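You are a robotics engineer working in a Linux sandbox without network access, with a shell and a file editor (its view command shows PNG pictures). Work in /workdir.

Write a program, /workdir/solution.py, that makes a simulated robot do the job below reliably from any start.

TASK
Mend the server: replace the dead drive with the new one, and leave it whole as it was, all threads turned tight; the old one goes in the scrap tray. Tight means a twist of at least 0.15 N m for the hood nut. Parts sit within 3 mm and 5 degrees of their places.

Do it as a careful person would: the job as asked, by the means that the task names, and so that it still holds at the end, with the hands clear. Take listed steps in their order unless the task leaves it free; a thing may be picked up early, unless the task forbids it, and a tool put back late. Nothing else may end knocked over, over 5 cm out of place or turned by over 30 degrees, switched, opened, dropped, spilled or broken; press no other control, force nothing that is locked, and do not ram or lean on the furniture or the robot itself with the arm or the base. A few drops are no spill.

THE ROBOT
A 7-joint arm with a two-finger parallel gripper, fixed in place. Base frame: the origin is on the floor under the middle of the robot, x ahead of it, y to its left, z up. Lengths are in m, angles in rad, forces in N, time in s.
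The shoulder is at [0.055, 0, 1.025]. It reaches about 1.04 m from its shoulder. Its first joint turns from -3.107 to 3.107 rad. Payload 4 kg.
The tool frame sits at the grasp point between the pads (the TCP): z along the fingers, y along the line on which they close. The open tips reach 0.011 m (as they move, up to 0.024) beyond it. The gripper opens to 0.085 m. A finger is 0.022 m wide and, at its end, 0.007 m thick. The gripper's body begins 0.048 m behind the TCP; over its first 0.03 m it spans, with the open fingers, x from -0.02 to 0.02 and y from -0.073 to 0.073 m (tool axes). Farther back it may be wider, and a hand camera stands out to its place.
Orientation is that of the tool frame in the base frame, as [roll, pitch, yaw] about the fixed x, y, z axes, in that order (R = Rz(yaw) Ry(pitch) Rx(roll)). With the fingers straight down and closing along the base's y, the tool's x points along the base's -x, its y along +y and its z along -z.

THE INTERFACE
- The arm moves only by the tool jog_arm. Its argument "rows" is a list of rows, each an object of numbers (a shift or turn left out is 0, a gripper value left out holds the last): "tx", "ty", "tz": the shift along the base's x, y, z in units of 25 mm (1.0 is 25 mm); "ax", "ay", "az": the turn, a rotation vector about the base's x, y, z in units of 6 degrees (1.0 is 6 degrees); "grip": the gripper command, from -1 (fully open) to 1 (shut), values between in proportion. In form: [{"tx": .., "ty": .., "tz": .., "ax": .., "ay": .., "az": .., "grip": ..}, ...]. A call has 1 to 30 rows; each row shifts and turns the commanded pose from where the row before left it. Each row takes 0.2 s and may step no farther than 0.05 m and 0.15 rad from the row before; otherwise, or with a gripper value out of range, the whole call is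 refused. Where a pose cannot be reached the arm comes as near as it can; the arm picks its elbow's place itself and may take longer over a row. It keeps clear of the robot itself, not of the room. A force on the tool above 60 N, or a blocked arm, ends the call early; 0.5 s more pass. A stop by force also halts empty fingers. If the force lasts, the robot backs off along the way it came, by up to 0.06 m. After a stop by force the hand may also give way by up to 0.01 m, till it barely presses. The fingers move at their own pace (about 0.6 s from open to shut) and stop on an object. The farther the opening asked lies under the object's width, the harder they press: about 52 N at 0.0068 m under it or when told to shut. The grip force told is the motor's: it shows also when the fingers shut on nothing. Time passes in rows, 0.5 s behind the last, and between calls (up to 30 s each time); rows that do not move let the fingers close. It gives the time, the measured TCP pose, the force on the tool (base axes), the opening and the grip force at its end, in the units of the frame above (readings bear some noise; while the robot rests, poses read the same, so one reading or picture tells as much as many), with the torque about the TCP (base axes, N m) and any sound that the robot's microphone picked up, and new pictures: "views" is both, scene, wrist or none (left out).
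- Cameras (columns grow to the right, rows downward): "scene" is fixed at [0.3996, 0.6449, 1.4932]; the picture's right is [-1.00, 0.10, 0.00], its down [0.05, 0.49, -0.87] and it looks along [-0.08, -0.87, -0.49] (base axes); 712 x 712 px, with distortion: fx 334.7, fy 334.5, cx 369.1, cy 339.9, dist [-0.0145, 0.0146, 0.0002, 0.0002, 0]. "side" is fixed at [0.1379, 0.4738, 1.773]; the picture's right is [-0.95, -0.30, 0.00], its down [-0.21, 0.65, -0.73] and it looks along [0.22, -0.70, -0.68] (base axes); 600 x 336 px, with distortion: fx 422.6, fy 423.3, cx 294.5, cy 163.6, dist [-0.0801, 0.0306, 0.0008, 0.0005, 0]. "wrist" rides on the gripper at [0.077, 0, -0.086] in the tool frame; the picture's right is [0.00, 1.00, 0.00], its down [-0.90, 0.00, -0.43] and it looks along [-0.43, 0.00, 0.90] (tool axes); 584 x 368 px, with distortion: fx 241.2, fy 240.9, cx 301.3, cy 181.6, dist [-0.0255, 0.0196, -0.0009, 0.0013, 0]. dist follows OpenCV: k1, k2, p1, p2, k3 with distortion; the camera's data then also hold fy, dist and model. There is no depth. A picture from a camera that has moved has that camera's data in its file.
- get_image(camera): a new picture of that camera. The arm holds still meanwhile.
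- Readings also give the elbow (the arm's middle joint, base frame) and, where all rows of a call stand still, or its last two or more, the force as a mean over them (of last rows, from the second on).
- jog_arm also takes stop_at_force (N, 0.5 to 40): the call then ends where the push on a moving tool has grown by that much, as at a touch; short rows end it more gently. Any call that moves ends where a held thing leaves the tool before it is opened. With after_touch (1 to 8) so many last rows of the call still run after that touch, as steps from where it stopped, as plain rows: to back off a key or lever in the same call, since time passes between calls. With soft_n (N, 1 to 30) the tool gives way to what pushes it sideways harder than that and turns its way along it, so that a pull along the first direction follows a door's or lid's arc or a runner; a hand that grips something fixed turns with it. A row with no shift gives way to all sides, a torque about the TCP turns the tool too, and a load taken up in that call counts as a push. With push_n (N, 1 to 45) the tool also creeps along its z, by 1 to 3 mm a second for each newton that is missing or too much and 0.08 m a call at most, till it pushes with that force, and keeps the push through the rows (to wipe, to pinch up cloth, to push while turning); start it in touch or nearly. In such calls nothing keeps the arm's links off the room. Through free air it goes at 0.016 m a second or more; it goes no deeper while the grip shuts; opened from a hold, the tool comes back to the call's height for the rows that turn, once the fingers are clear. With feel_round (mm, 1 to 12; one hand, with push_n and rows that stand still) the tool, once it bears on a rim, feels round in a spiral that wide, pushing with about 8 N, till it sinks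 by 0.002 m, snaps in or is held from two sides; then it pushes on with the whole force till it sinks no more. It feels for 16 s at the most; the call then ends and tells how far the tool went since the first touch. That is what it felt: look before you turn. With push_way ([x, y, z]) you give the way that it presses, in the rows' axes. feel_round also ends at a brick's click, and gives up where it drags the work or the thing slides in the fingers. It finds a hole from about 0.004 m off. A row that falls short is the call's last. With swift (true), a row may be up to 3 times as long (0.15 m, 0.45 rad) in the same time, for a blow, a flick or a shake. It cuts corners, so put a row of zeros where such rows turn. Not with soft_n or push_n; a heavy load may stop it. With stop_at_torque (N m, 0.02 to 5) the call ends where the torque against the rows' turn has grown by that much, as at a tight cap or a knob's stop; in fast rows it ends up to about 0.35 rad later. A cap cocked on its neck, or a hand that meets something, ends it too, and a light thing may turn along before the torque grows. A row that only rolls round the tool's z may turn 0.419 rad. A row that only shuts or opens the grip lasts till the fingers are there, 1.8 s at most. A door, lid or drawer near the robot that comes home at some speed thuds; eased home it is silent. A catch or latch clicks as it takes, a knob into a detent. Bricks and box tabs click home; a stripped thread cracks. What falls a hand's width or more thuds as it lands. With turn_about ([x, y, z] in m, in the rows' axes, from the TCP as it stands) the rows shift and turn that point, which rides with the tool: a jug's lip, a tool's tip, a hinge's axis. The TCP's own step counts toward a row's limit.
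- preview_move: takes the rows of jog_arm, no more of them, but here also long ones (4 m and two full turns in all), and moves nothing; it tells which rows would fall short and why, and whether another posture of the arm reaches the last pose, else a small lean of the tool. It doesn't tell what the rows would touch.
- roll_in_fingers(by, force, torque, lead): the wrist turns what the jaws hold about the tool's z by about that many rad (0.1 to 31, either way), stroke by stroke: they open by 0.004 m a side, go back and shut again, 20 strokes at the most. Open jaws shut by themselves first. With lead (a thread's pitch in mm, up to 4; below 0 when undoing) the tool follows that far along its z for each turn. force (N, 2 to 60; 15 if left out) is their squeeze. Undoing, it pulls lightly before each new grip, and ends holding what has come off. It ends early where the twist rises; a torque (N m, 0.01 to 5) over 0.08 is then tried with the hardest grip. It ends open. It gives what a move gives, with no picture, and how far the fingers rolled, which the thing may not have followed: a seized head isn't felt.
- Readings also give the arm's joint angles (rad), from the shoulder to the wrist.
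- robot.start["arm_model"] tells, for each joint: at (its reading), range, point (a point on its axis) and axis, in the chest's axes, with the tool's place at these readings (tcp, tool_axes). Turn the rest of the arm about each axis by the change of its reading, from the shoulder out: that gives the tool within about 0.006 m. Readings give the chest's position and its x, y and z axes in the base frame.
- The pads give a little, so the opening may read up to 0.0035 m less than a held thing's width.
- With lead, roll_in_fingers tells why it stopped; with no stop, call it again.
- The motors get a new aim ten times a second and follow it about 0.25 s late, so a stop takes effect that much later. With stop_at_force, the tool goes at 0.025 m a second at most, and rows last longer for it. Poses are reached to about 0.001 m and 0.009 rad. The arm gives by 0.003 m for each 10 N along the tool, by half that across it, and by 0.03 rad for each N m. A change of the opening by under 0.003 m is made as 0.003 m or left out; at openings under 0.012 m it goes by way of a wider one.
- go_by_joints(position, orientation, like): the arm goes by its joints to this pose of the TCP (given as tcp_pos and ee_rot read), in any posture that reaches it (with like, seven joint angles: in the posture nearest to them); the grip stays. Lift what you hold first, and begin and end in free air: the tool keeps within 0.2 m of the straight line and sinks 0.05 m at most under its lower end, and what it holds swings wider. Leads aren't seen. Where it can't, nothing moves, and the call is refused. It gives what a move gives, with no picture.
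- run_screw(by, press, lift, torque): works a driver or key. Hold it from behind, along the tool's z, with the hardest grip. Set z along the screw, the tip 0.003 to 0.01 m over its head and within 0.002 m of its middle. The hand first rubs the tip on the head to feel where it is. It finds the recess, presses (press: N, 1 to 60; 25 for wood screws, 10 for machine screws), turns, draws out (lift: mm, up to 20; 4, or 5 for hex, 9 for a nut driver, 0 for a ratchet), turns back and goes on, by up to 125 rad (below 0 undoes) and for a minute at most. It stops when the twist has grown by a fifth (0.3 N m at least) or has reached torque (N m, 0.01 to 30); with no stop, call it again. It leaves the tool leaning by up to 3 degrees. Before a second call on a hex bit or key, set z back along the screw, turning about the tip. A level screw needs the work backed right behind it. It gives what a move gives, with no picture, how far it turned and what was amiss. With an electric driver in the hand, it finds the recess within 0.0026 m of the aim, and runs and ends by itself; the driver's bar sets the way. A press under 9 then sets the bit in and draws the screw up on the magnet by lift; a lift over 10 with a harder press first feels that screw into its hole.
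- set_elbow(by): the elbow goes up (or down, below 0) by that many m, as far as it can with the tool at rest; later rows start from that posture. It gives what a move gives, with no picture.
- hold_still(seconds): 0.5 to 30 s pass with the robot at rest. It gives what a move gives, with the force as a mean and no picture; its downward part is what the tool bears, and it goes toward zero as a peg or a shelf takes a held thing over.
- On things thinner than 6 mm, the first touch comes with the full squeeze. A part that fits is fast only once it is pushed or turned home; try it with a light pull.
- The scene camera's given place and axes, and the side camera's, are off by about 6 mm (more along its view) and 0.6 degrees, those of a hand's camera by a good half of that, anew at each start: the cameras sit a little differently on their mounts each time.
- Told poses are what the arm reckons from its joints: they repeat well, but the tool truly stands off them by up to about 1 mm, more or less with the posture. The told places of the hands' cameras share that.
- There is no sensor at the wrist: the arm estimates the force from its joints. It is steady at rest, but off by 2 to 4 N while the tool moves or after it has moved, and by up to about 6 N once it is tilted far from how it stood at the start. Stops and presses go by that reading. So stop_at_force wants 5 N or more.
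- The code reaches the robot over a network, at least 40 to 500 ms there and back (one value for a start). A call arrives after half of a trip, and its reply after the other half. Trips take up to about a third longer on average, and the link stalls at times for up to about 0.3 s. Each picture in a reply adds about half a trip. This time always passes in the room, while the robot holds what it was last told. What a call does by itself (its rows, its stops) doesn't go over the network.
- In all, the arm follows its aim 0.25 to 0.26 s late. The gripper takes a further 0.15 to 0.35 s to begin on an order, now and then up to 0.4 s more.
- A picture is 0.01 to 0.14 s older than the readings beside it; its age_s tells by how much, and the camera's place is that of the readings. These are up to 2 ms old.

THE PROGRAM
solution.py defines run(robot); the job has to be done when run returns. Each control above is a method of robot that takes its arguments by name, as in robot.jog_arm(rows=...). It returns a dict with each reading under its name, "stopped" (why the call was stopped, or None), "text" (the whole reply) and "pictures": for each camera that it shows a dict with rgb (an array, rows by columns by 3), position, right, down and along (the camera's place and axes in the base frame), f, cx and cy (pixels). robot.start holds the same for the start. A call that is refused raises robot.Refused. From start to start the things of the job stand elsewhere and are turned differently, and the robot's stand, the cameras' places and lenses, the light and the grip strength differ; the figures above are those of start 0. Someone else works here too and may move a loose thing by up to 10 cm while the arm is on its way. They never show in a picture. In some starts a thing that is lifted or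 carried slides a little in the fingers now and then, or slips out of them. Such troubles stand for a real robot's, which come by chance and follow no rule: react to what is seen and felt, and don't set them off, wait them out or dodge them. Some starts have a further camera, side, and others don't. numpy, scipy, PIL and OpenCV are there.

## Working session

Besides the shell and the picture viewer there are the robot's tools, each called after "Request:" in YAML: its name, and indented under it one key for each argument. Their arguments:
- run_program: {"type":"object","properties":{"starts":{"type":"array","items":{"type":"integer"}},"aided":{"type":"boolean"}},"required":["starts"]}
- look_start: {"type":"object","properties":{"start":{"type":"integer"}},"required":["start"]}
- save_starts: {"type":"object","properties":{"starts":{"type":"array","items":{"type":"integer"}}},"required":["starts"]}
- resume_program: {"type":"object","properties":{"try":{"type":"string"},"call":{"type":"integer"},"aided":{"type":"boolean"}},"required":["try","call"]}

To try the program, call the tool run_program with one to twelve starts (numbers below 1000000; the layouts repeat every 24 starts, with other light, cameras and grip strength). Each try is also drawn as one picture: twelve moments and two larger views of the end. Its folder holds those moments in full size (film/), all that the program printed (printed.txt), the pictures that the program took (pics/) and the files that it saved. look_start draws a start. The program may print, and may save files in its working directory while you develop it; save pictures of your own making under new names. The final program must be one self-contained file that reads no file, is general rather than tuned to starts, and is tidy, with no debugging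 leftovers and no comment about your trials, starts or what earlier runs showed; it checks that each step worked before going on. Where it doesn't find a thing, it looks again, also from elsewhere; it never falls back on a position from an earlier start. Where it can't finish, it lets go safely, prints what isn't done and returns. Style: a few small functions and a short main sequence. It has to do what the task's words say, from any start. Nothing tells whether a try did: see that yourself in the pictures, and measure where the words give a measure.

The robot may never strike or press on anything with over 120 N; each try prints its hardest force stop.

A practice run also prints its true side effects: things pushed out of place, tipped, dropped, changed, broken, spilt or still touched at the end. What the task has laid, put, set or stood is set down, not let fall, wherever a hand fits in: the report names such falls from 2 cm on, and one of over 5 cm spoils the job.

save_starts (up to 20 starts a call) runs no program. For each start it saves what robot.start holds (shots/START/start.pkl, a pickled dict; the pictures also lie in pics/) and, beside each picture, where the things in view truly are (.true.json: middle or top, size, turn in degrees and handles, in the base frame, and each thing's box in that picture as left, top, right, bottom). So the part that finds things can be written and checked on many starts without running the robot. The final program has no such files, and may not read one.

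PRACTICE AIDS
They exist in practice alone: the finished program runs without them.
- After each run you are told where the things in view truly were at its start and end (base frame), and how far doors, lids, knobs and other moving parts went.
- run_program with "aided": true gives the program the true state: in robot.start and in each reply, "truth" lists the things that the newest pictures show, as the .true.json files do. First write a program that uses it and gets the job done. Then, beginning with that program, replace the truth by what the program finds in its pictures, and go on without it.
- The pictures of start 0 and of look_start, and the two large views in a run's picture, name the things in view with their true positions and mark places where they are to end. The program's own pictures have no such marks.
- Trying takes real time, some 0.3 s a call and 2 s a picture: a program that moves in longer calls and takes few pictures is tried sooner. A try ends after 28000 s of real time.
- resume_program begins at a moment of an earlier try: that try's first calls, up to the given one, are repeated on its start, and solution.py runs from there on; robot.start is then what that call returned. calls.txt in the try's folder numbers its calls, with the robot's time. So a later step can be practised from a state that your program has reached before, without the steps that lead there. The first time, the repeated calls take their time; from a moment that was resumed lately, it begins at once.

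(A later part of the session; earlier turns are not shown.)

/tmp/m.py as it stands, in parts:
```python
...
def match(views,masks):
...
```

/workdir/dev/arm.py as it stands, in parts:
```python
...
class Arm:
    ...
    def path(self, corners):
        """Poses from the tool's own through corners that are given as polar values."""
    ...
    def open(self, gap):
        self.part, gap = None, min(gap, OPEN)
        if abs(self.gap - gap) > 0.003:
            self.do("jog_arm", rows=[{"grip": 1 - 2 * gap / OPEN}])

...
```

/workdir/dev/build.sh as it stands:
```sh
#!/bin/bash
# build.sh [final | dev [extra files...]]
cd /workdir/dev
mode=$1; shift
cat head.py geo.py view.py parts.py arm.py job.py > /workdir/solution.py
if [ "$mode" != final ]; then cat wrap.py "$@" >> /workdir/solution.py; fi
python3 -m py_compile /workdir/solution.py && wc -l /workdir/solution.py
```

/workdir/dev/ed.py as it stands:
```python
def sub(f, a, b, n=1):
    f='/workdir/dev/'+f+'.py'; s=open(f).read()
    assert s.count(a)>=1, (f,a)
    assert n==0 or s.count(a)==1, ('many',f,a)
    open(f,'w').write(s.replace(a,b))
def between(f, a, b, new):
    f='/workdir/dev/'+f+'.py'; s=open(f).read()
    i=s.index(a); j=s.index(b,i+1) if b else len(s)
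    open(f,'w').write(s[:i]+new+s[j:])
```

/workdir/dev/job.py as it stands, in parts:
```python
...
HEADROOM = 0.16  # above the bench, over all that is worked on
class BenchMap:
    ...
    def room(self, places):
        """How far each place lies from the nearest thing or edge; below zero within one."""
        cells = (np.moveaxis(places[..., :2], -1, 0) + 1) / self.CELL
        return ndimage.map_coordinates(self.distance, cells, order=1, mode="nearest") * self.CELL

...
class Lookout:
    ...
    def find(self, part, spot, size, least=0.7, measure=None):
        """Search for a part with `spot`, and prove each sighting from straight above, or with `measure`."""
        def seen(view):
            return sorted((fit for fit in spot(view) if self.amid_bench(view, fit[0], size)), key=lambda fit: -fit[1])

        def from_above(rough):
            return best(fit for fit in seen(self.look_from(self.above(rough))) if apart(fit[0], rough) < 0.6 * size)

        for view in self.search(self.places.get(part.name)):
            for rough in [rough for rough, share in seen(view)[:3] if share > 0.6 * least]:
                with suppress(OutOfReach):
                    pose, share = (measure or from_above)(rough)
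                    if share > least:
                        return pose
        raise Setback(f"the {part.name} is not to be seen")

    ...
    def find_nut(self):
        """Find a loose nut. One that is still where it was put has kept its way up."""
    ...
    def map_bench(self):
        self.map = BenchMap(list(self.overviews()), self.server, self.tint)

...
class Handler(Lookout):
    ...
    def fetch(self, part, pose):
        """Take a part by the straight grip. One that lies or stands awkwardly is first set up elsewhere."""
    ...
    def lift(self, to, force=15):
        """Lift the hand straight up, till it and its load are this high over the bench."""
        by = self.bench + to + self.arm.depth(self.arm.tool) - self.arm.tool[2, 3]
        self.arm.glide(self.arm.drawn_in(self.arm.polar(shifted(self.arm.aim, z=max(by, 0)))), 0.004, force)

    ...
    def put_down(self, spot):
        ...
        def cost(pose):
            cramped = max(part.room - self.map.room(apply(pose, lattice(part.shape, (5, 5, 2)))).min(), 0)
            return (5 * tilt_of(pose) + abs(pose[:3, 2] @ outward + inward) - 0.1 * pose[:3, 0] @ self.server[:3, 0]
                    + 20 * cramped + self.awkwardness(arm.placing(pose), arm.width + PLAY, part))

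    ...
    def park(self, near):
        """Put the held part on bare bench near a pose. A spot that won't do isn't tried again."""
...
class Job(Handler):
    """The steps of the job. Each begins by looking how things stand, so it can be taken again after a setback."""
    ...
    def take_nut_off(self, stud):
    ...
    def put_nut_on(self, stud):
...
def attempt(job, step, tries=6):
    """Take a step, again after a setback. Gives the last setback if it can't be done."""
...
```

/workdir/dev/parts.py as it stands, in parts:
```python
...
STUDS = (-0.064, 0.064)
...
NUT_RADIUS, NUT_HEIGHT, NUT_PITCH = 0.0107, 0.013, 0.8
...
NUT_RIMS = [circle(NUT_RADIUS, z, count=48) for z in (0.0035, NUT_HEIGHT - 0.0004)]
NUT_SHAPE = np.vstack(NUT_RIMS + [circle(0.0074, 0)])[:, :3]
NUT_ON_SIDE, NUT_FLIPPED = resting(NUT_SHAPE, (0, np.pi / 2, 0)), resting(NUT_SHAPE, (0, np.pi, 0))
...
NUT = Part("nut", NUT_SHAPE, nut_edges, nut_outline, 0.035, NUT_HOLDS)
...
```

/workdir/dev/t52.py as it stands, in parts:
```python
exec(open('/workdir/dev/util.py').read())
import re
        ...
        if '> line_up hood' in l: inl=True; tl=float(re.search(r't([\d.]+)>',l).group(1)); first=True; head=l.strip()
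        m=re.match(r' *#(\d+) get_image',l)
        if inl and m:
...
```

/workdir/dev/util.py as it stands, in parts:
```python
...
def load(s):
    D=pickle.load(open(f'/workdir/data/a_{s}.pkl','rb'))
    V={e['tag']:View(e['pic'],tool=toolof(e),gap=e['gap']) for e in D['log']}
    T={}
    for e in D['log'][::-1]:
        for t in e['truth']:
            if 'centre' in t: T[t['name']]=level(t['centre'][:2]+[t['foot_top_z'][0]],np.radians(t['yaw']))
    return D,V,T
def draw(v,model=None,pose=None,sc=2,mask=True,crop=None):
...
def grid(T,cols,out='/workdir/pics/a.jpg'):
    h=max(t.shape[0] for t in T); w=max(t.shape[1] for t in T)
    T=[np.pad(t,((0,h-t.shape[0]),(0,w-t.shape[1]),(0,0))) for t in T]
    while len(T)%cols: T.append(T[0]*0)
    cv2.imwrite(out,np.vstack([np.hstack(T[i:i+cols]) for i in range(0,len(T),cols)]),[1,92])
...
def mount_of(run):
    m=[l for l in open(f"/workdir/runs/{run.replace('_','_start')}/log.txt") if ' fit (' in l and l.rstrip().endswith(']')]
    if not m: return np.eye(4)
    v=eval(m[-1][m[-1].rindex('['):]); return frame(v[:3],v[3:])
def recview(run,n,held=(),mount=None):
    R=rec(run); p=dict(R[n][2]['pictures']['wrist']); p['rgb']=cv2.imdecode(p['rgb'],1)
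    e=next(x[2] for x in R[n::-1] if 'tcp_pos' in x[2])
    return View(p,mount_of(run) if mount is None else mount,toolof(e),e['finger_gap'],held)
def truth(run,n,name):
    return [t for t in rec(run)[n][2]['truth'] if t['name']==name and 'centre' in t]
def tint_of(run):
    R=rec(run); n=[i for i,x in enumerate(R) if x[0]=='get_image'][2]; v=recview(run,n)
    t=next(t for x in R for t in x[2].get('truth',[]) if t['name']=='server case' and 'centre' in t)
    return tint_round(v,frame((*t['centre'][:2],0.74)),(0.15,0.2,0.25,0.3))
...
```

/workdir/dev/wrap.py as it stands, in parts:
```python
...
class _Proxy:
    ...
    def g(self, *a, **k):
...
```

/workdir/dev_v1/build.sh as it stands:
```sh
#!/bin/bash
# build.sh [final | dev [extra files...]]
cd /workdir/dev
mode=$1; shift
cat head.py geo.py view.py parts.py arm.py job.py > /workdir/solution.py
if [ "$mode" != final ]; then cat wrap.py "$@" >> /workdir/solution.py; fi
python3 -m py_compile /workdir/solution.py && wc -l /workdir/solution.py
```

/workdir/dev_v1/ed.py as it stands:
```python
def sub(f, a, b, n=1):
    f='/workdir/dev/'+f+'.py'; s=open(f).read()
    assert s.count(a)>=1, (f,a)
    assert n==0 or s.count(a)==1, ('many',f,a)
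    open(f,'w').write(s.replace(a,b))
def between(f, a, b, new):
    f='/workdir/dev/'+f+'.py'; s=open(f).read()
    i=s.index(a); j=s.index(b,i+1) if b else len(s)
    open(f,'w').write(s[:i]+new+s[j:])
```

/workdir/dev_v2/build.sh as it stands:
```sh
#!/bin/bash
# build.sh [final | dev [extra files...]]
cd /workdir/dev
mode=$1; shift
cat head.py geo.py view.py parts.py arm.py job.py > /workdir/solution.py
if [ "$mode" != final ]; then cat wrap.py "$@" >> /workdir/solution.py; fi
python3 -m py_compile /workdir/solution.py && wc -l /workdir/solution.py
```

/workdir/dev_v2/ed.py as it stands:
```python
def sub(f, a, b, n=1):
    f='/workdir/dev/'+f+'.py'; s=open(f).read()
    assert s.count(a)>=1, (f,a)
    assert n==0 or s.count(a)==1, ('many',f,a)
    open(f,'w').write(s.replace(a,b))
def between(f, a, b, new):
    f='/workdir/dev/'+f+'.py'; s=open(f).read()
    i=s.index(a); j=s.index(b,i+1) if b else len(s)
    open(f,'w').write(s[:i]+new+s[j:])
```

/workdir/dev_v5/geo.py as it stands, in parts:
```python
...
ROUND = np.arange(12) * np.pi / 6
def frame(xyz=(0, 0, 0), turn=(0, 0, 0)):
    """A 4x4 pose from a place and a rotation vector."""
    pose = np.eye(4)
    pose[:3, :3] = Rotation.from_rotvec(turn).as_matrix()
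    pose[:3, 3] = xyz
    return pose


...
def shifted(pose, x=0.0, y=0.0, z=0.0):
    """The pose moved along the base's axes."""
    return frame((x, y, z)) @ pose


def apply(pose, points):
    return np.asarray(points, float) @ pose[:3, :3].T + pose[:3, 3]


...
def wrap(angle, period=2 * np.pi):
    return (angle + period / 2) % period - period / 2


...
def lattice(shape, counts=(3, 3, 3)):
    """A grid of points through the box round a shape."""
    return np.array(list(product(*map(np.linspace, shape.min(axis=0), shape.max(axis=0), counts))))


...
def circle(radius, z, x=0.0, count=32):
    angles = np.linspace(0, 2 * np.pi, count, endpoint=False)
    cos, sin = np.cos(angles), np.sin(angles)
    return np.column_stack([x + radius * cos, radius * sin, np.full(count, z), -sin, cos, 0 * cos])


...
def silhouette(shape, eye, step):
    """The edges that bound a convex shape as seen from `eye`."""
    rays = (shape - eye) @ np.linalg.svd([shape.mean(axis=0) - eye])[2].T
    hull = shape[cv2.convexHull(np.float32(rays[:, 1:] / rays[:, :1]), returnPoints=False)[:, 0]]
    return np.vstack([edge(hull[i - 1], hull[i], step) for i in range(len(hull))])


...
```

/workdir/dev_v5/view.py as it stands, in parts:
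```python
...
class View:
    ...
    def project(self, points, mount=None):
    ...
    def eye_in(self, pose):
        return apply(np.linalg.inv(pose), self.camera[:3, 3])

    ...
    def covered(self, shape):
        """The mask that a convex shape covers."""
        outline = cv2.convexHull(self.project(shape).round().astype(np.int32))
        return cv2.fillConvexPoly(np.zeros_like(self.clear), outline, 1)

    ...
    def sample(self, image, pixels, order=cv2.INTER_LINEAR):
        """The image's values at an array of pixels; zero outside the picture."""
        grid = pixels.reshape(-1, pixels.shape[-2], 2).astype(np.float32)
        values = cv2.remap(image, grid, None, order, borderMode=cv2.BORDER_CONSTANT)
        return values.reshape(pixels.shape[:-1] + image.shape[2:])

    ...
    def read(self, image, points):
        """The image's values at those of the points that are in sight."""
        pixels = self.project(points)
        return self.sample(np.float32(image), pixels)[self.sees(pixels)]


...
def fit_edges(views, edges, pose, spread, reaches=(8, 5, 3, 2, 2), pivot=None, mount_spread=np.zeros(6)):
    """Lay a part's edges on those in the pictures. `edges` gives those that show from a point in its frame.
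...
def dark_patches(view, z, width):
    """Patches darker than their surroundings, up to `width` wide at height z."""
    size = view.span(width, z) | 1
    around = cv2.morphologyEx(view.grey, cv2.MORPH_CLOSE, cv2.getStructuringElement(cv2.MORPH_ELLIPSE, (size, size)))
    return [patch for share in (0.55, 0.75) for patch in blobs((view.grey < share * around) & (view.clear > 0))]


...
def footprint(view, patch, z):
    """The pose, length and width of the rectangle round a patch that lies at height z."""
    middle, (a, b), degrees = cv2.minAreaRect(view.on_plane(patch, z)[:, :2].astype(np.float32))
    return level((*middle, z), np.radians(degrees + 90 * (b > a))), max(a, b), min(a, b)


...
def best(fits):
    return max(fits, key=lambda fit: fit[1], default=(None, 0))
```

```bash
cd /workdir && cat > /tmp/e.py <<'EOF'
import sys; sys.path.insert(0,'dev')
from ed import *
sub('job','''                    if share > least:
                        return pose
''','''                    if share > least and apply(pose, part.shape)[:, 2].min() > self.bench - 0.02:
                        return pose
''')
sub('job','''            cramped = max(part.room - self.map.room(apply(pose, lattice(part.shape, (5, 5, 2)))).min(), 0)
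''','''            cramped = max(1 - self.map.room(apply(pose, lattice(part.shape, (5, 5, 2)))).min() / part.room, 0)
''')
sub('job','+ 20 * cramped +','+ 2 * cramped ** 2 +')
EOF
python3 /tmp/e.py; cat > dev/x_nut.py <<'EOF'


def MAIN(robot):
    job = Job(robot)

    def flip():
        job.map_bench()
        job.fetch(NUT, job.find_nut())
        job.lift(HEADROOM)
        job.park(job.arm.held)

    def pretend():
        job.places["nut"] = job.places["nut"] @ NUT_FLIPPED

    for step in (job.survey, job.feel_bench, job.calibrate, job.find_supplies, job.bring_server_near,
                 lambda: job.take_nut_off(STUDS[0]), pretend, flip, lambda: job.put_nut_on(STUDS[0])):
        if attempt(job, step, 5):
            return print("failure")
    print("done")
EOF
dev/build.sh dev x_nut.py
```

```text
1833 /workdir/solution.py
```

Request:
run_program:
  starts: [24,28,33,35]
  aided: true

```text
start 24: the program ran to its end; ended at 2278 s after 639 calls; force stops 0; side effects: none; picture: runs/030_start24/film.png
truly, at the start (base frame, m): server case middle [0.441, -0.473, 0.811], turned -144.0 degrees; server hood middle [0.441, -0.473, 0.856], turned -144.0 degrees; new drive middle [0.247, -0.601, 0.801], turned -135.0 degrees; hood nut middle [0.493, -0.435, 0.878], turned -144.0 degrees; hood nut middle [0.389, -0.51, 0.878], turned -144.0 degrees; scrap tray top [0.573, -0.29, 0.744], turned -135.0 degrees
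truly, at the end (base frame, m): 
#211 line_up: the nut is no longer where it was seen
#382 put_nut_on: the nut doesn't get tight, as if it were upside down
#461 line_up: the nut is no longer where it was seen
#506 line_up: the nut is no longer where it was seen
#556 try_best: the nut slipped out of the fingers
#630 put_nut_on: the nut doesn't get tight, as if it were upside down
failure

start 28: the program ran to its end; ended at 2143 s after 745 calls; force stops 0; side effects: none; picture: runs/030_start28/film.png
truly, at the start (base frame, m): server case middle [0.2, -0.618, 0.811], turned -168.0 degrees; server hood middle [0.2, -0.618, 0.856], turned -168.0 degrees; new drive middle [-0.05, -0.55, 0.801], turned 180.0 degrees; hood nut middle [0.262, -0.605, 0.878], turned -168.0 degrees; hood nut middle [0.137, -0.632, 0.878], turned -168.0 degrees; scrap tray top [0.4, -0.56, 0.744], turned 180.0 degrees; scrap tray middle [0.4, -0.56, 0.757], turned 180.0 degrees; spare drive tray middle [-0.05, -0.55, 0.752], turned 180.0 degrees
truly, at the end (base frame, m): server case middle [0.2, -0.618, 0.811], turned -168.0 degrees; server hood middle [0.2, -0.618, 0.856], turned -168.0 degrees; new drive middle [-0.05, -0.55, 0.801], turned 180.0 degrees; hood nut middle [0.262, -0.605, 0.878], turned -140.0 degrees; hood nut middle [0.137, -0.632, 0.878], turned -168.0 degrees; scrap tray top [0.4, -0.56, 0.744], turned 180.0 degrees; scrap tray middle [0.4, -0.56, 0.757], turned 180.0 degrees; server leaflet middle [0.128, -0.829, 0.873], turned -174.0 degrees; spare drive tray middle [-0.05, -0.55, 0.752], turned 180.0 degrees
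#181 line_up: the nut is no longer where it was seen
#221 line_up: the nut is no longer where it was seen
#279 line_up: the nut is no longer where it was seen
#433 put_nut_on: the nut doesn't get tight, as if it were upside down
#678 fetch: the nut can't be set upright
done

start 33: the program ran to its end; ended at 404 s after 144 calls; force stops 0; side effects: none; picture: runs/030_start33/film.png
truly, at the start (base frame, m): server case middle [0.273, -0.537, 0.811], turned -180.0 degrees; server hood middle [0.273, -0.537, 0.856], turned -180.0 degrees; new drive middle [0.05, -0.45, 0.801], turned 180.0 degrees; hood nut middle [0.337, -0.537, 0.878], turned -180.0 degrees; hood nut middle [0.209, -0.537, 0.878], turned -180.0 degrees; scrap tray top [0.5, -0.46, 0.744], turned 180.0 degrees
truly, at the end (base frame, m): server case middle [0.273, -0.537, 0.811], turned -180.0 degrees; server hood middle [0.273, -0.537, 0.856], turned -180.0 degrees; new drive middle [0.05, -0.45, 0.801], turned 180.0 degrees; hood nut middle [0.369, -0.439, 0.746], turned 50.0 degrees; hood nut middle [0.209, -0.537, 0.878], turned -180.0 degrees; scrap tray top [0.5, -0.46, 0.744], turned 180.0 degrees; server leaflet middle [0.308, -0.731, 0.873], turned 173.0 degrees; spare drive tray middle [0.05, -0.45, 0.752], turned 180.0 degrees; scrap tray middle [0.5, -0.46, 0.757], turned 180.0 degrees
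#117 try_best: the nut slipped out of the fingers
Traceback (most recent call last):
  File "solution.py", line 1807, in run
    globals().get("MAIN", _run)(proxy)
    ~~~~~~~~~~~~~~~~~~~~~~~~~~~^^^^^^^
  File "solution.py", line 1831, in MAIN
    if attempt(job, step, 5):
       ~~~~~~~^^^^^^^^^^^^^^
  File "solution.py", line 1586, in attempt
    return step()
  File "solution.py", line 1827, in pretend
    job.places["nut"] = job.places["nut"] @ NUT_FLIPPED
                        ~~~~~~~~~~^^^^^^^
KeyError: 'nut'

start 35: the program ran to its end; ended at 1788 s after 500 calls; force stops 0; side effects: none; picture: runs/030_start35/film.png
truly, at the start (base frame, m): server case middle [0.114, -0.592, 0.811], turned 178.0 degrees; server hood middle [0.114, -0.592, 0.856], turned 178.0 degrees; new drive middle [-0.046, -0.554, 0.801], turned -179.0 degrees; hood nut middle [0.178, -0.594, 0.878], turned 178.0 degrees; hood nut middle [0.05, -0.589, 0.878], turned 178.0 degrees; scrap tray top [0.404, -0.559, 0.744], turned -179.0 degrees; scrap tray middle [0.404, -0.559, 0.757], turned -179.0 degrees
truly, at the end (base frame, m): server case middle [0.114, -0.592, 0.811], turned 178.0 degrees; server hood middle [0.114, -0.592, 0.856], turned 178.0 degrees; new drive middle [-0.046, -0.554, 0.801], turned -179.0 degrees; hood nut middle [0.178, -0.594, 0.878], turned -41.0 degrees; hood nut middle [0.05, -0.59, 0.878], turned 178.0 degrees; scrap tray top [0.404, -0.559, 0.744], turned -179.0 degrees; server leaflet middle [0.143, -0.853, 0.873], turned 167.0 degrees; spare drive tray middle [-0.046, -0.554, 0.752], turned -179.0 degrees; scrap tray middle [0.404, -0.559, 0.757], turned -179.0 degrees
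#304 put_nut_on: the nut doesn't get tight, as if it were upside down
done
```

```bash
cd /workdir && cat > dev/seq.sh <<'EOF'
#!/bin/bash
# seq.sh run_start thing skip lines : the story of one thing
grep -E "TRUTH.*$2[12]? \[|^ *> (take $3|put_down|free_hand|put_nut_on|take_nut|seat|unscrew|lay_in|scrap|fit_new)|^ *< (find_nut|find_drive|lower)|^ *!|^ *fit \(" /workdir/runs/${1/_/_start}/log.txt | sed -E "s/.*TRUTH.*($2[12]? \[[^;]*).*/T \1/; s/^ +//; s/, /,/g" | uniq | tail -n +$4 | head -$5 | cut -c1-${6:-110}
EOF
chmod +x dev/seq.sh; grep -E "TRUTH.*nut|^ *> (take nut|put_down|free_hand|put_nut_on|seat|unscrew)|^ *< (find_nut|lower)|^ *!|^ *fit \(" runs/030_start24/log.txt | sed -E 's/.*TRUTH//; s/^ +//; s/, /,/g; s/(server|new|scrap|spare|dead)[^;]*;? ?//g; s/hood nut/N/g' | awk '/^N/{last=$0; next} {if(last!="")print last; last=""; print}' | tail -n +12 | cut -c1-120 | head -120
```

```text
> take nut <0.4211,-0.2543,0.7530 y180.0 t0.000> <0.0141,-0.0081,-0.0123 y150.0 t0.898> 0.0214
fit (<0.4221,-0.2536,0.7530 y-179.8 t0.000>,0.8333) 
N1 [0.421,-0.255,0.907] y94.0 t0
> put_down <0.3750,-0.2850,0.7404 y-144.1 t0.000>
N1 [0.375,-0.285,0.751] y-54.0 t90
< lower -0.0014
N1 [0.37,-0.279,0.751] y-54.0 t90
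< find_nut <0.3654,-0.2829,0.7511 y37.2 t1.571>
> take nut <0.3654,-0.2829,0.7511 y37.2 t1.571> <0.0133,0.0000,0.0273 y0.0 t0.598> 0.0214
fit (<0.3633,-0.2849,0.7511 y36.6 t1.571>,0.6500) 
fit (<0.3632,-0.2852,0.7511 y36.7 t1.571>,0.5000) 
N1 [0.37,-0.279,0.911] y-54.0 t90
> put_down <0.3650,-0.2850,0.7404 y-144.1 t0.000>
N1 [0.366,-0.285,0.747] y-38.0 t180
< lower -0.0024
N1 [0.366,-0.284,0.746] y-38.0 t180
< find_nut <0.3664,-0.2845,0.7404 y0.0 t0.000>
> take nut <0.3664,-0.2845,0.7404 y0.0 t0.000> <0.0000,-0.0000,0.0253 y-120.0 t0.000> 0.0214
fit (<0.3678,-0.2836,0.7404 y-0.0 t0.000>,0.2059) 
! line_up the nut is no longer where it was seen
> free_hand
< find_nut <0.2951,-0.2799,0.7404 y0.0 t0.000>
> take nut <0.2951,-0.2799,0.7404 y0.0 t0.000> <0.0000,0.0000,0.0253 y-60.0 t0.000> 0.0214
fit (<0.2959,-0.2815,0.7404 y0.0 t0.000>,0.9706) 
fit (<0.2958,-0.2820,0.7404 y0.0 t0.000>,0.8529) 
N1 [0.295,-0.28,0.907] y-46.0 t180
> put_down <0.3300,-0.3250,0.7404 y-144.1 t0.000>
N1 [0.33,-0.323,0.747] y-40.0 t180
< lower -0.0001
N1 [0.33,-0.323,0.746] y-40.0 t180
> put_nut_on -0.0640
fit (<0.4413,-0.4731,0.7404 y-144.1 t0.000>,0.8788) 
< find_nut <0.3297,-0.3229,0.7404 y0.0 t0.000>
> take nut <0.3297,-0.3229,0.7404 y0.0 t0.000> <0.0000,-0.0000,0.0253 y-90.0 t0.000> 0.0214
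fit (<0.3297,-0.3252,0.7404 y0.0 t0.000>,0.9412) 
fit (<0.3296,-0.3252,0.7404 y0.0 t0.000>,0.9412) 
N1 [0.493,-0.433,0.913] y-5.0 t180
fit (<0.4413,-0.4731,0.7404 y-144.0 t0.000>,0.8491) 
N1 [0.493,-0.433,0.914] y-5.0 t180
> seat <0.4931,-0.4355,0.8774 y35.9 t0.000> 0.0300 0.0025
N1 [0.492,-0.434,0.889] y-5.0 t180
< lower 0.0048
N1 [0.492,-0.434,0.888] y-5.0 t180
< lower 0.0049
N1 [0.493,-0.434,0.888] y-5.0 t180
< lower 0.0048
N1 [0.492,-0.433,0.888] y-5.0 t180
< lower 0.0050
N1 [0.491,-0.433,0.888] y-5.0 t180
< lower 0.0050
N1 [0.491,-0.435,0.888] y-5.0 t180
< lower 0.0047
N1 [0.493,-0.435,0.879] y-5.0 t180
< lower -0.0053
N1 [0.493,-0.436,0.878] y-114.0 t180
> unscrew <0.4931,-0.4355,0.8979 y-54.0 t0.000> <-0.0000,-0.0000,0.0126 y180.0 t0.000>
N1 [0.493,-0.436,0.907] y177.0 t180
! put_nut_on the nut doesn't get tight,as if it were upside down
> free_hand
> put_down <0.4100,-0.3550,0.7404 y-144.0 t0.000>
N1 [0.41,-0.353,0.747] y139.0 t180
< lower -0.0001
N1 [0.41,-0.353,0.746] y139.0 t180
> put_nut_on -0.0640
fit (<0.4417,-0.4730,0.7404 y-144.1 t0.000>,0.8636) 
< find_nut <0.4104,-0.3535,0.7530 y180.0 t0.000>
> take nut <0.4104,-0.3535,0.7530 y180.0 t0.000> <0.0163,0.0000,-0.0123 y180.0 t0.898> 0.0214
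fit (<0.4105,-0.3535,0.7530 y179.9 t0.000>,0.8750) 
N1 [0.41,-0.353,0.907] y139.0 t180
> put_down <0.3750,-0.3100,0.7404 y-144.1 t0.000>
N1 [0.376,-0.31,0.751] y-54.0 t90
< lower -0.0009
N1 [0.375,-0.309,0.751] y-54.0 t90
< find_nut <0.3730,-0.3077,0.7511 y1.2 t1.571>
> take nut <0.3730,-0.3077,0.7511 y1.2 t1.571> <0.0150,0.0000,0.0264 y0.0 t0.748> 0.0214
fit (<0.3703,-0.3086,0.7511 y0.3 t1.571>,0.2500) 
! line_up the nut is no longer where it was seen
> free_hand
> put_nut_on -0.0640
fit (<0.4417,-0.4732,0.7404 y-144.0 t0.000>,0.8636) 
< find_nut <0.3725,-0.3084,0.7511 y6.2 t1.571>
> take nut <0.3725,-0.3084,0.7511 y6.2 t1.571> <0.0170,-0.0000,0.0204 y180.0 t1.197> 0.0214
fit (<0.3686,-0.3099,0.7511 y6.3 t1.571>,0.5000) 
fit (<0.3684,-0.3099,0.7511 y6.4 t1.571>,0.0714) 
! line_up the nut is no longer where it was seen
> free_hand
> put_nut_on -0.0640
fit (<0.4417,-0.4733,0.7404 y-144.0 t0.000>,0.8939) 
< find_nut <0.3731,-0.3109,0.7511 y32.3 t1.571>
> take nut <0.3731,-0.3109,0.7511 y32.3 t1.571> <0.0150,0.0000,0.0264 y0.0 t0.748> 0.0214
fit (<0.3738,-0.3105,0.7511 y31.9 t1.571>,0.5455) 
N1 [0.376,-0.309,0.911] y-54.0 t90
> put_down <0.3200,-0.3100,0.7404 y-144.0 t0.000>
N1 [0.288,-0.348,0.746] y1.0 t180
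! try_best the nut slipped out of the fingers
> free_hand
> put_nut_on -0.0640
fit (<0.4417,-0.4732,0.7404 y-144.1 t0.000>,0.8788) 
< find_nut <0.2881,-0.3475,0.7404 y0.0 t0.000>
> take nut <0.2881,-0.3475,0.7404 y0.0 t0.000> <0.0000,0.0000,0.0253 y-60.0 t0.000> 0.0214
fit (<0.2891,-0.3495,0.7404 y0.0 t0.000>,0.8529) 
fit (<0.2891,-0.3495,0.7404 y0.0 t0.000>,0.8235) 
N1 [0.493,-0.433,0.914] y7.0 t179
fit (<0.4415,-0.4734,0.7404 y-144.1 t0.000>,0.8491) 
> seat <0.4934,-0.4359,0.8774 y5.8 t0.000> 0.0300 0.0025
N1 [0.493,-0.435,0.878] y7.0 t180
< lower -0.0051
N1 [0.493,-0.435,0.878] y-108.0 t180
> unscrew <0.4934,-0.4359,0.8979 y-54.1 t0.000> <-0.0000,-0.0000,0.0126 y180.0 t0.000>
N1 [0.493,-0.435,0.907] y-178.0 t180
! put_nut_on the nut doesn't get tight,as if it were upside down
> free_hand
N1 [0.492,-0.435,0.906] y-178.0 t180
> put_down <0.4100,-0.3600,0.7404 y-144.1 t0.000>
N1 [0.41,-0.359,0.747] y144.0 t180
< lower 0.0000
```

```bash
cd /workdir && cat > dev/t53.py <<'EOF'
exec(open('/workdir/dev/util.py').read())
import re
out=[]; cases=[]
for run in ['030_24','030_28','030_35']:
    L=open(f"/workdir/runs/{run.replace('_','_start')}/log.txt").read().split('\n')
    last=None; want=0
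    for l in L:
        m=re.match(r' *#(\d+) get_image',l)
        if m:
            last=int(m.group(1))
            if want: cases.append((run,prev,last,pose)); want=0
        if '< find_nut' in l and 't1.571' in l:
            prev=last; pose=l.strip(); want=1
for run,a,b,pose in cases:
    T=[t for t in truth(run,a,'hood nut') if t['centre'][2]<0.8]
    print(run,a,b,pose,[(t['centre'],t['yaw'],t['tilt']) for t in T])
    for n in (a,b):
        v=recview(run,n); p=v.project(np.array([T[0]['centre']]))[0].astype(int)
        r=36 if n==a else 50
        im=np.pad(v.rgb,((60,60),(60,60),(0,0)))[p[1]+60-r:p[1]+60+r,p[0]+60-r:p[0]+60+r,::-1]
        out.append(cv2.resize((255*(im/255)**0.7).astype(np.uint8),(180,180),interpolation=cv2.INTER_CUBIC))
pickle.dump(cases,open('/workdir/data/sidecases.pkl','wb'))
grid(out,8)
EOF
rm -f pics/a.jpg; python3 dev/t53.py
```

```text
030_24 173 179 < find_nut <0.3654,-0.2829,0.7511 y37.2 t1.571> [([0.37, -0.279, 0.751], -54.0, 90)]
030_24 455 461 < find_nut <0.3730,-0.3077,0.7511 y1.2 t1.571> [([0.375, -0.309, 0.751], -54.0, 90)]
030_24 499 504 < find_nut <0.3725,-0.3084,0.7511 y6.2 t1.571> [([0.375, -0.309, 0.751], -54.0, 90)]
030_24 540 546 < find_nut <0.3731,-0.3109,0.7511 y32.3 t1.571> [([0.375, -0.309, 0.751], -54.0, 90)]
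030_28 173 179 < find_nut <0.2438,-0.4460,0.7513 y11.5 t1.571> [([0.249, -0.446, 0.751], -78.0, 90)]
030_28 215 221 < find_nut <0.2479,-0.4423,0.7513 y-20.0 t1.571> [([0.249, -0.446, 0.751], -78.0, 90)]
030_28 243 248 < find_nut <0.2441,-0.4470,0.7513 y20.9 t1.571> [([0.249, -0.446, 0.751], -78.0, 90)]
030_28 521 526 < find_nut <0.1842,-0.5004,0.7513 y-17.9 t1.571> [([0.189, -0.503, 0.751], 73.0, 90)]
030_28 564 569 < find_nut <0.1832,-0.4937,0.7513 y0.1 t1.571> [([0.184, -0.495, 0.751], 103.0, 90)]
030_28 599 604 < find_nut <0.1918,-0.4945,0.7513 y-159.2 t1.571> [([0.185, -0.497, 0.751], -69.0, 90)]
030_28 647 653 < find_nut <0.1808,-0.5036,0.7513 y16.0 t1.571> [([0.186, -0.503, 0.751], 102.0, 90)]
030_35 175 181 < find_nut <0.1820,-0.4742,0.7508 y-1.4 t1.571> [([0.189, -0.474, 0.751], 88.0, 90)]
030_35 388 393 < find_nut <0.2666,-0.5291,0.7508 y177.8 t1.571> [([0.261, -0.529, 0.751], 88.0, 90)]
030_35 417 422 < find_nut <0.2570,-0.5367,0.7508 y88.2 t1.571> [([0.258, -0.53, 0.751], -2.0, 90)]
```

View /workdir/pics/a.jpg

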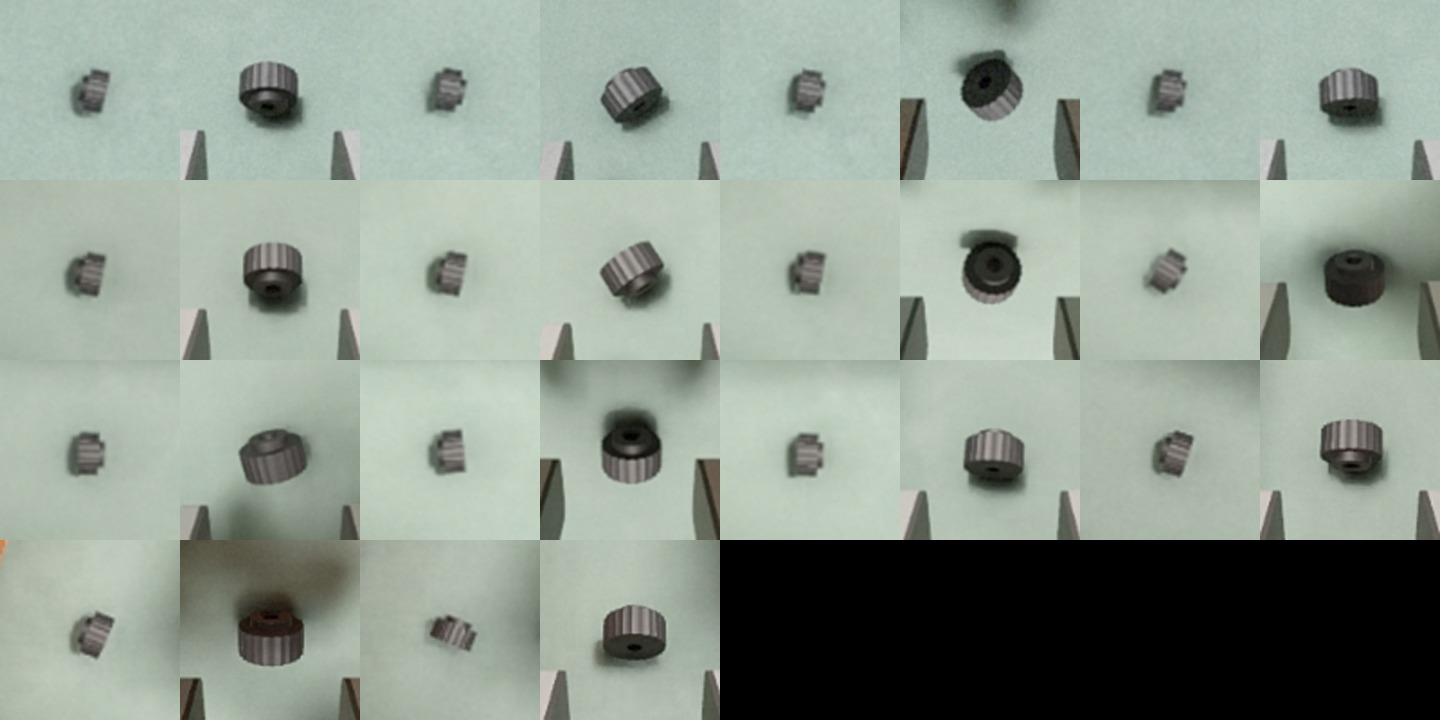

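```bash
cd /workdir && cat > dev/t54.py <<'EOF'
exec(open('/workdir/dev/util.py').read())
cases=pickle.load(open('/workdir/data/sidecases.pkl','rb'))
WHEEL=np.vstack(NUT_RIMS)[:,:3]; COLLAR=np.vstack([circle(0.0074,z) for z in (0,0.0035)])[:,:3]
def paint_nut(view,pose,k=4):
    pass
def outline2(eye):
    wheel,collar=silhouette(WHEEL,eye,0.0013),silhouette(COLLAR,eye,0.0013)
    # where the rays through the collar's points cross the wheel's underside
    cross=collar[:,:2]+(collar[:,:2]-eye[:2])*((0.0035-collar[:,2:3])/(collar[:,2:3]-eye[2]))
    return np.vstack([wheel,collar[np.linalg.norm(cross,axis=1)>NUT_RADIUS]])
def nutness(view,place,tint):
    return np.linalg.norm(view.tint-tint,axis=2)
out=[]
for run,a,b,pose in cases:
    T=[t for t in truth(run,a,'hood nut') if t['centre'][2]<0.8][0]
    z=0.7404; row=[]
    for n in (a,b):
        v=recview(run,n); place=frame((*(np.array(T['centre'][:2])+[0.001,-0.001]),z))
        res=[]
        for ol in (nut_outline,outline2):
            fits=[fit_edges([v],ol,place@frame(turn=(0,0,t))@NUT_ON_SIDE,(0.003,0.003,0,0,0,0.3),(4,3,2,2) if n==a else (6,4,3,2),place) for t in ROUND]
            nut,sh=best(fits)
            ax=np.degrees(np.arctan2(nut[1,2],nut[0,2]))
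            res.append(f"{ax:5.0f} e{wrap(np.radians(ax-T['yaw']-90),np.pi)*57.3:4.0f} s{sh:.2f}")
        row.append(' / '.join(res))
        p=v.project(np.array([T['centre']]))[0].astype(int); r=18 if n==a else 30
        im=draw(v,outline2(v.eye_in(nut)),nut,sc=5,mask=False,crop=(p[0]-r,p[1]-r,p[0]+r,p[1]+r))
        out.append(cv2.resize(im,(180,180),interpolation=cv2.INTER_AREA))
    print(run,a,' || '.join(row))
grid(out,8)
EOF
rm -f pics/a.jpg; python3 dev/t54.py
```

```text
030_24 173  -144 e   0 s0.80 /  -143 e   1 s0.88 ||  -144 e   0 s0.90 /  -140 e   4 s0.72
030_24 455    32 e  -4 s0.90 /    33 e  -3 s0.78 ||    36 e  -0 s0.70 /    35 e  -1 s0.69
030_24 499    42 e   6 s0.85 /     2 e -34 s0.75 ||    31 e  -5 s1.00 /    31 e  -5 s1.00
030_24 540    37 e   1 s0.73 /    35 e  -1 s0.78 ||    35 e  -1 s0.80 /    33 e  -3 s0.66
030_28 173  -169 e  -1 s0.75 /  -168 e  -0 s0.81 ||   152 e -40 s0.60 /    14 e   2 s0.62
030_28 215  -168 e  -0 s0.85 /  -167 e   1 s0.72 ||  -168 e   0 s0.90 /  -168 e  -0 s0.66
030_28 243  -168 e  -0 s0.70 /  -169 e  -1 s0.81 ||    10 e  -2 s1.00 /    10 e  -2 s1.00
030_28 521   -18 e  -1 s0.75 /   -18 e  -1 s0.69 ||   -13 e   4 s0.85 /   161 e  -2 s0.96
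030_28 564    13 e   0 s0.76 /    13 e   0 s0.78 ||    13 e   0 s1.00 /    13 e   0 s0.69
030_28 599    37 e  16 s0.71 /  -158 e   1 s0.69 ||  -157 e   2 s0.65 /    23 e   2 s0.69
030_28 647  -106 e  62 s0.70 /    13 e   1 s0.78 ||    12 e  -0 s0.75 /    12 e  -0 s0.62
030_35 175   178 e   0 s0.75 /   179 e   1 s0.75 ||   178 e  -0 s0.85 /   177 e  -1 s0.59
030_35 388   178 e  -0 s0.80 /   178 e   0 s0.84 ||   178 e   0 s0.75 /   178 e   0 s0.53
030_35 417    88 e  -0 s0.95 /    87 e  -1 s0.88 ||   -93 e  -1 s0.85 /    84 e  -4 s0.69
```

View /workdir/pics/a.jpg

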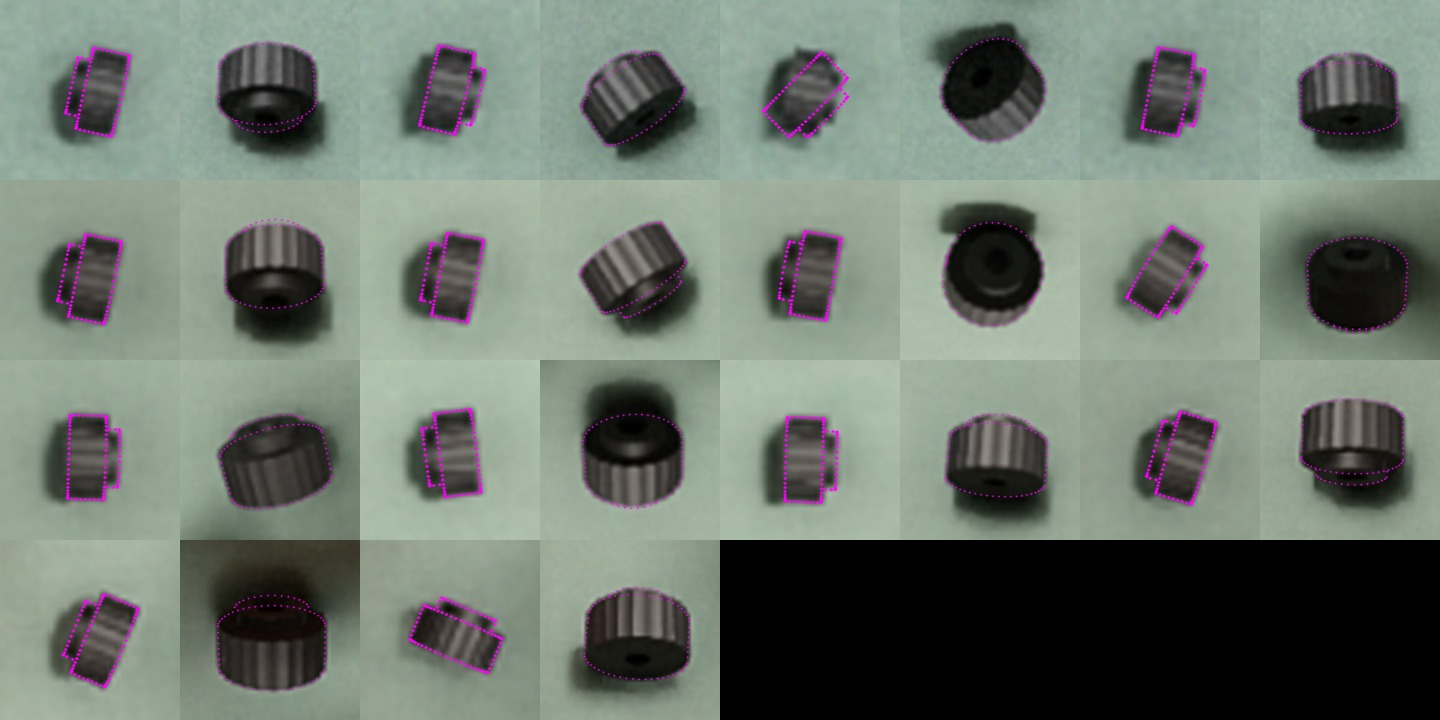

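```bash
cd /workdir && cat > dev/t55.py <<'EOF'
exec(open('/workdir/dev/util.py').read())
import time
cases=pickle.load(open('/workdir/data/sidecases.pkl','rb'))
DIR=[-144,36,36,36,-168,-168,-168,-17,13,-159,12,178,178,88]
WHEEL=np.vstack(NUT_RIMS)[:,:3]; COLLAR=np.vstack([circle(0.0074,z) for z in (0,0.0035)])[:,:3]
def outline2(eye):
    wheel,collar=silhouette(WHEEL,eye,0.0013),silhouette(COLLAR,eye,0.0013)
    cross=collar[:,:2]+(collar[:,:2]-eye[:2])*((0.0035-collar[:,2:3])/(collar[:,2:3]-eye[2]))
    return np.vstack([wheel,collar[np.linalg.norm(cross,axis=1)>NUT_RADIUS]])
def contrast(v,nut,ol,img):
    m=ol(v.eye_in(nut)); P=apply(nut,m[:,:3]); px=v.project(P)
    al=v.project(P+1e-4*m[:,3:]@nut[:3,:3].T)-px; nr=al[:,::-1]*(1,-1)/np.linalg.norm(al,axis=1,keepdims=True)
    nr*=np.sign(((px-px.mean(0))*nr).sum(1))[:,None]
    d=v.sample(np.float32(img),px+nr)-v.sample(np.float32(img),px-nr)
    return d
def iou(v,nut,mask):
    m=v.covered(apply(nut,WHEEL))|v.covered(apply(nut,COLLAR))
    return (m&mask).sum()/max((m|mask).sum(),1)
res={}
for (run,a,b,pose),d in zip(cases,DIR):
    T=[t for t in truth(run,a,'hood nut') if t['centre'][2]<0.8][0]; z=0.7404
    v=recview(run,a); tint=tint_of(run)
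    for patch in dark_patches(v,z,0.04):
        middle,length,width=footprint(v,patch,z+NUT_RADIUS); place=frame((*middle[:2,3],z))
        if not(0.016<length<0.034 and width>0.008 and np.linalg.norm(place[:2,3]-T['centre'][:2])<0.01): continue
        pm=np.zeros_like(v.clear); pm[patch[:,1],patch[:,0]]=1
        for name,ol in (('hull',nut_outline),('two',outline2)):
            t0=time.time()
            fits=[fit_edges([v],ol,shifted(place,x,y)@frame(turn=(0,0,t))@NUT_ON_SIDE,(0.003,0.003,0,0,0,0.3),(4,3,2,2),shifted(place,x,y)) for t in ROUND for x,y in ((0,0),(0.003,0),(-0.003,0),(0,0.003),(0,-0.003))]
            dt=time.time()-t0
            L=np.log(v.grey+8)
            sc={'share':lambda f:f[1],'iou':lambda f:f[1]+iou(v,f[0],pm),'grey':lambda f:np.minimum(contrast(v,f[0],ol,L),0.5).mean(),
                'tint':lambda f:contrast(v,f[0],ol,v.tint[...,0]).mean(),'both':lambda f:np.minimum(contrast(v,f[0],ol,L),0.5).mean()+4*contrast(v,f[0],ol,v.tint[...,0]).mean(),
                'sh+t':lambda f:f[1]+6*contrast(v,f[0],ol,v.tint[...,0]).mean()}
            for k,s in sc.items():
                nut,sh=max(fits,key=s); ax=np.degrees(np.arctan2(nut[1,2],nut[0,2]))
                res.setdefault((name,k),[]).append(int(round(np.degrees(wrap(np.radians(ax-d))))))
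print(dt)
for k,r in res.items(): print(k,sum(abs(x)>10 for x in r),r)
EOF
python3 dev/t55.py
```

```text
0.2943685054779053
('hull', 'share') 6 [-145, 0, -4, -4, 1, 2, 0, 0, 0, 0, 0, -111, -170, -171, -1, 0, 0, -176, -163, -1, -1, 1, 1, 0, 0, 0]
('hull', 'iou') 7 [1, 2, -4, -4, 1, 2, 176, 0, 0, 0, 0, 1, -18, -171, 179, 167, 0, -176, 0, -1, 166, 0, 1, 0, 0, 0]
('hull', 'grey') 11 [-1, 0, 177, 179, 175, 177, 176, 176, 0, 0, 0, 0, 167, 0, -1, -176, 167, 0, -1, 169, 169, 1, 0, 0, 0, 0]
('hull', 'tint') 18 [-174, 155, 170, -169, -178, -178, 167, 0, -179, -179, 0, -178, 0, 0, 8, 166, 166, -176, -176, 171, 172, 1, 0, 178, 178, 0]
('hull', 'both') 10 [-1, 0, -19, -19, -12, -12, -16, -17, 0, 0, 0, 0, 0, 0, 0, -19, -24, -1, -1, -20, -20, 1, 0, 0, 0, 0]
('hull', 'sh+t') 1 [0, 0, -4, -4, 1, 2, 0, 0, 0, 0, 0, 1, 0, 0, -1, 0, 0, -176, 0, -1, -1, 1, 1, 0, 0, 0]
('two', 'share') 2 [1, 1, -3, -4, 3, 0, -1, -1, -1, 1, -112, 2, -1, -1, 179, 0, 1, 2, 1, 0, 0, 1, 1, 1, 0, 0]
('two', 'iou') 3 [1, 1, 176, -3, 3, 0, 179, -1, -1, 1, 4, 2, -1, -1, 179, 1, 1, 2, 1, 0, 0, 1, 1, 1, 0, 0]
('two', 'grey') 18 [1, 1, -3, -4, -180, -179, 179, 179, -22, 39, -27, -26, -20, -21, -1, 142, 165, -20, -20, 163, 163, 165, -16, 1, 1, 0]
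('two', 'tint') 12 [167, 167, -3, -3, 170, 168, -1, -1, 169, -1, 4, 4, -1, 0, -168, 165, -19, 2, 1, 166, 167, 1, 1, 165, 164, 0]
('two', 'both') 2 [1, 1, -3, -4, 0, 1, -1, -1, 0, -1, 4, 4, -1, -1, -1, 0, 0, 2, 1, -18, -18, 1, 1, 1, 1, 0]
('two', 'sh+t') 0 [1, 1, -3, -3, 3, 0, -1, -1, -1, 1, 4, 2, -1, -1, 0, 0, 1, 2, 1, 0, 0, 1, 1, 1, 0, 0]
```

```bash
cd /workdir && python3 - <<'EOF'
s=open('dev/t55.py').read()
i=s.index("            sc={"); j=s.index("            for k,s in sc.items()")
s=s[:i]+"""            def reg(f): return v.tint[...,0][v.covered(apply(f[0],NUT_SHAPE))>0].mean()
            def pts(f): return v.read(v.tint[...,0],apply(f[0],NUT_SHAPE)).mean()
            def olp(f): return v.read(v.tint[...,0],apply(f[0],0.85*(ol(v.eye_in(f[0]))[:,:3]-(0,0,0.007))+(0,0,0.007))).mean()
            sc={f'{g.__name__}{k}':(lambda f,k=k,g=g:f[1]-k*g(f)) for k in (5,10,20) for g in (reg,pts,olp)}
"""+s[j:]
open('dev/t56.py','w').write(s)
EOF
python3 dev/t56.py | cut -c1-150
```

```text
0.29474544525146484
('hull', 'reg5') 2 [0, 1, -4, -4, 1, 2, 0, 0, 0, 0, 0, 0, 0, 0, -1, 0, 0, -176, -163, -1, -1, 0, 1, 0, 0, 0]
('hull', 'pts5') 5 [-145, 0, -4, -4, 1, 2, 0, 0, 0, 0, 0, 1, -170, -171, -1, 0, 0, -176, -163, -1, -1, 1, 1, 0, 0, 0]
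('hull', 'olp5') 3 [-145, 0, -4, -4, 1, 2, 0, 0, 0, 0, 0, 0, 0, 0, -1, 0, 0, -176, -163, -1, -1, 1, 1, 0, 0, 0]
('hull', 'reg10') 2 [0, 1, -4, -4, 1, 2, 0, 0, 0, 0, 0, 0, 0, 0, -1, 0, 0, -176, -163, -1, -1, 0, 1, 0, 0, 0]
('hull', 'pts10') 6 [-145, 0, -4, -4, 1, 2, 1, 1, 0, 0, 0, 1, -170, -171, -1, 0, 0, -176, -163, -1, -1, 1, -168, 0, 0, 0]
('hull', 'olp10') 3 [-145, 0, -4, -4, 1, 2, 0, 0, 0, 0, 0, 0, 0, 0, -1, 0, 0, -176, -163, -1, -1, 1, 1, 0, 0, 0]
('hull', 'reg20') 2 [0, 1, -4, -4, 1, 2, 0, 0, 0, 0, 0, 0, 0, 0, -1, 0, 0, -176, -163, -1, -1, 0, 1, 0, 0, 0]
('hull', 'pts20') 15 [147, 144, -4, 38, -1, 2, 1, 1, 0, 0, -162, -163, 151, 153, -33, 0, -36, -176, -163, -1, -1, -169, -168, 0, -166, 170]
('hull', 'olp20') 3 [-145, 0, -4, -4, 1, 2, 0, 0, 0, 0, 0, 0, 0, 0, -1, 0, 0, -176, -163, -1, -1, 1, 1, 0, 0, 0]
('two', 'reg5') 0 [1, 1, -3, -3, 3, 0, -1, -1, -1, 1, 2, 2, -1, -1, 0, 1, 1, 2, 1, 0, 0, 1, 1, 1, 0, 0]
('two', 'pts5') 4 [1, 1, -36, -3, 3, 0, -1, -1, -1, 1, -112, -112, 0, -1, 148, 1, 1, 2, 1, 0, 0, 1, 1, 1, 0, 0]
('two', 'olp5') 0 [1, 1, -3, -4, 3, 0, -1, -1, -1, 1, 2, 2, 0, -1, 0, 0, 1, 2, 1, 0, 0, 1, 1, 1, 0, 0]
('two', 'reg10') 0 [1, 1, -3, -3, 3, 0, -1, -1, -1, 1, 2, 2, -1, -1, 0, 1, 1, 2, 1, 0, 0, 1, 1, 1, 0, 0]
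('two', 'pts10') 6 [1, 1, -36, -43, 3, 0, -1, -1, -1, 1, -112, -112, 0, -1, 148, 1, 1, 2, -163, 0, 0, 1, 1, 1, 0, 0]
('two', 'olp10') 0 [1, 1, -3, -4, 3, 0, -1, -1, -1, 1, 2, 2, 0, -1, 0, 0, 1, 2, 1, 0, 0, 1, 1, 1, 0, 0]
('two', 'reg20') 0 [1, 1, -3, -3, 3, 0, -1, -1, -1, 1, 2, 2, -1, -1, 0, 1, 1, 2, 1, 0, 0, 1, 1, 1, 0, 0]
('two', 'pts20') 15 [1, 148, 42, -43, 3, 0, -91, -90, -174, -174, 143, 143, 0, -1, 60, 1, 1, 2, -167, 0, 0, -168, -167, 1, 168, 16]
('two', 'olp20') 1 [1, 1, -3, -4, 3, 0, -1, -1, -1, 1, 2, 2, 0, -1, -14, 0, 1, 2, 1, 0, 0, 1, 1, 1, 0, 0]
```

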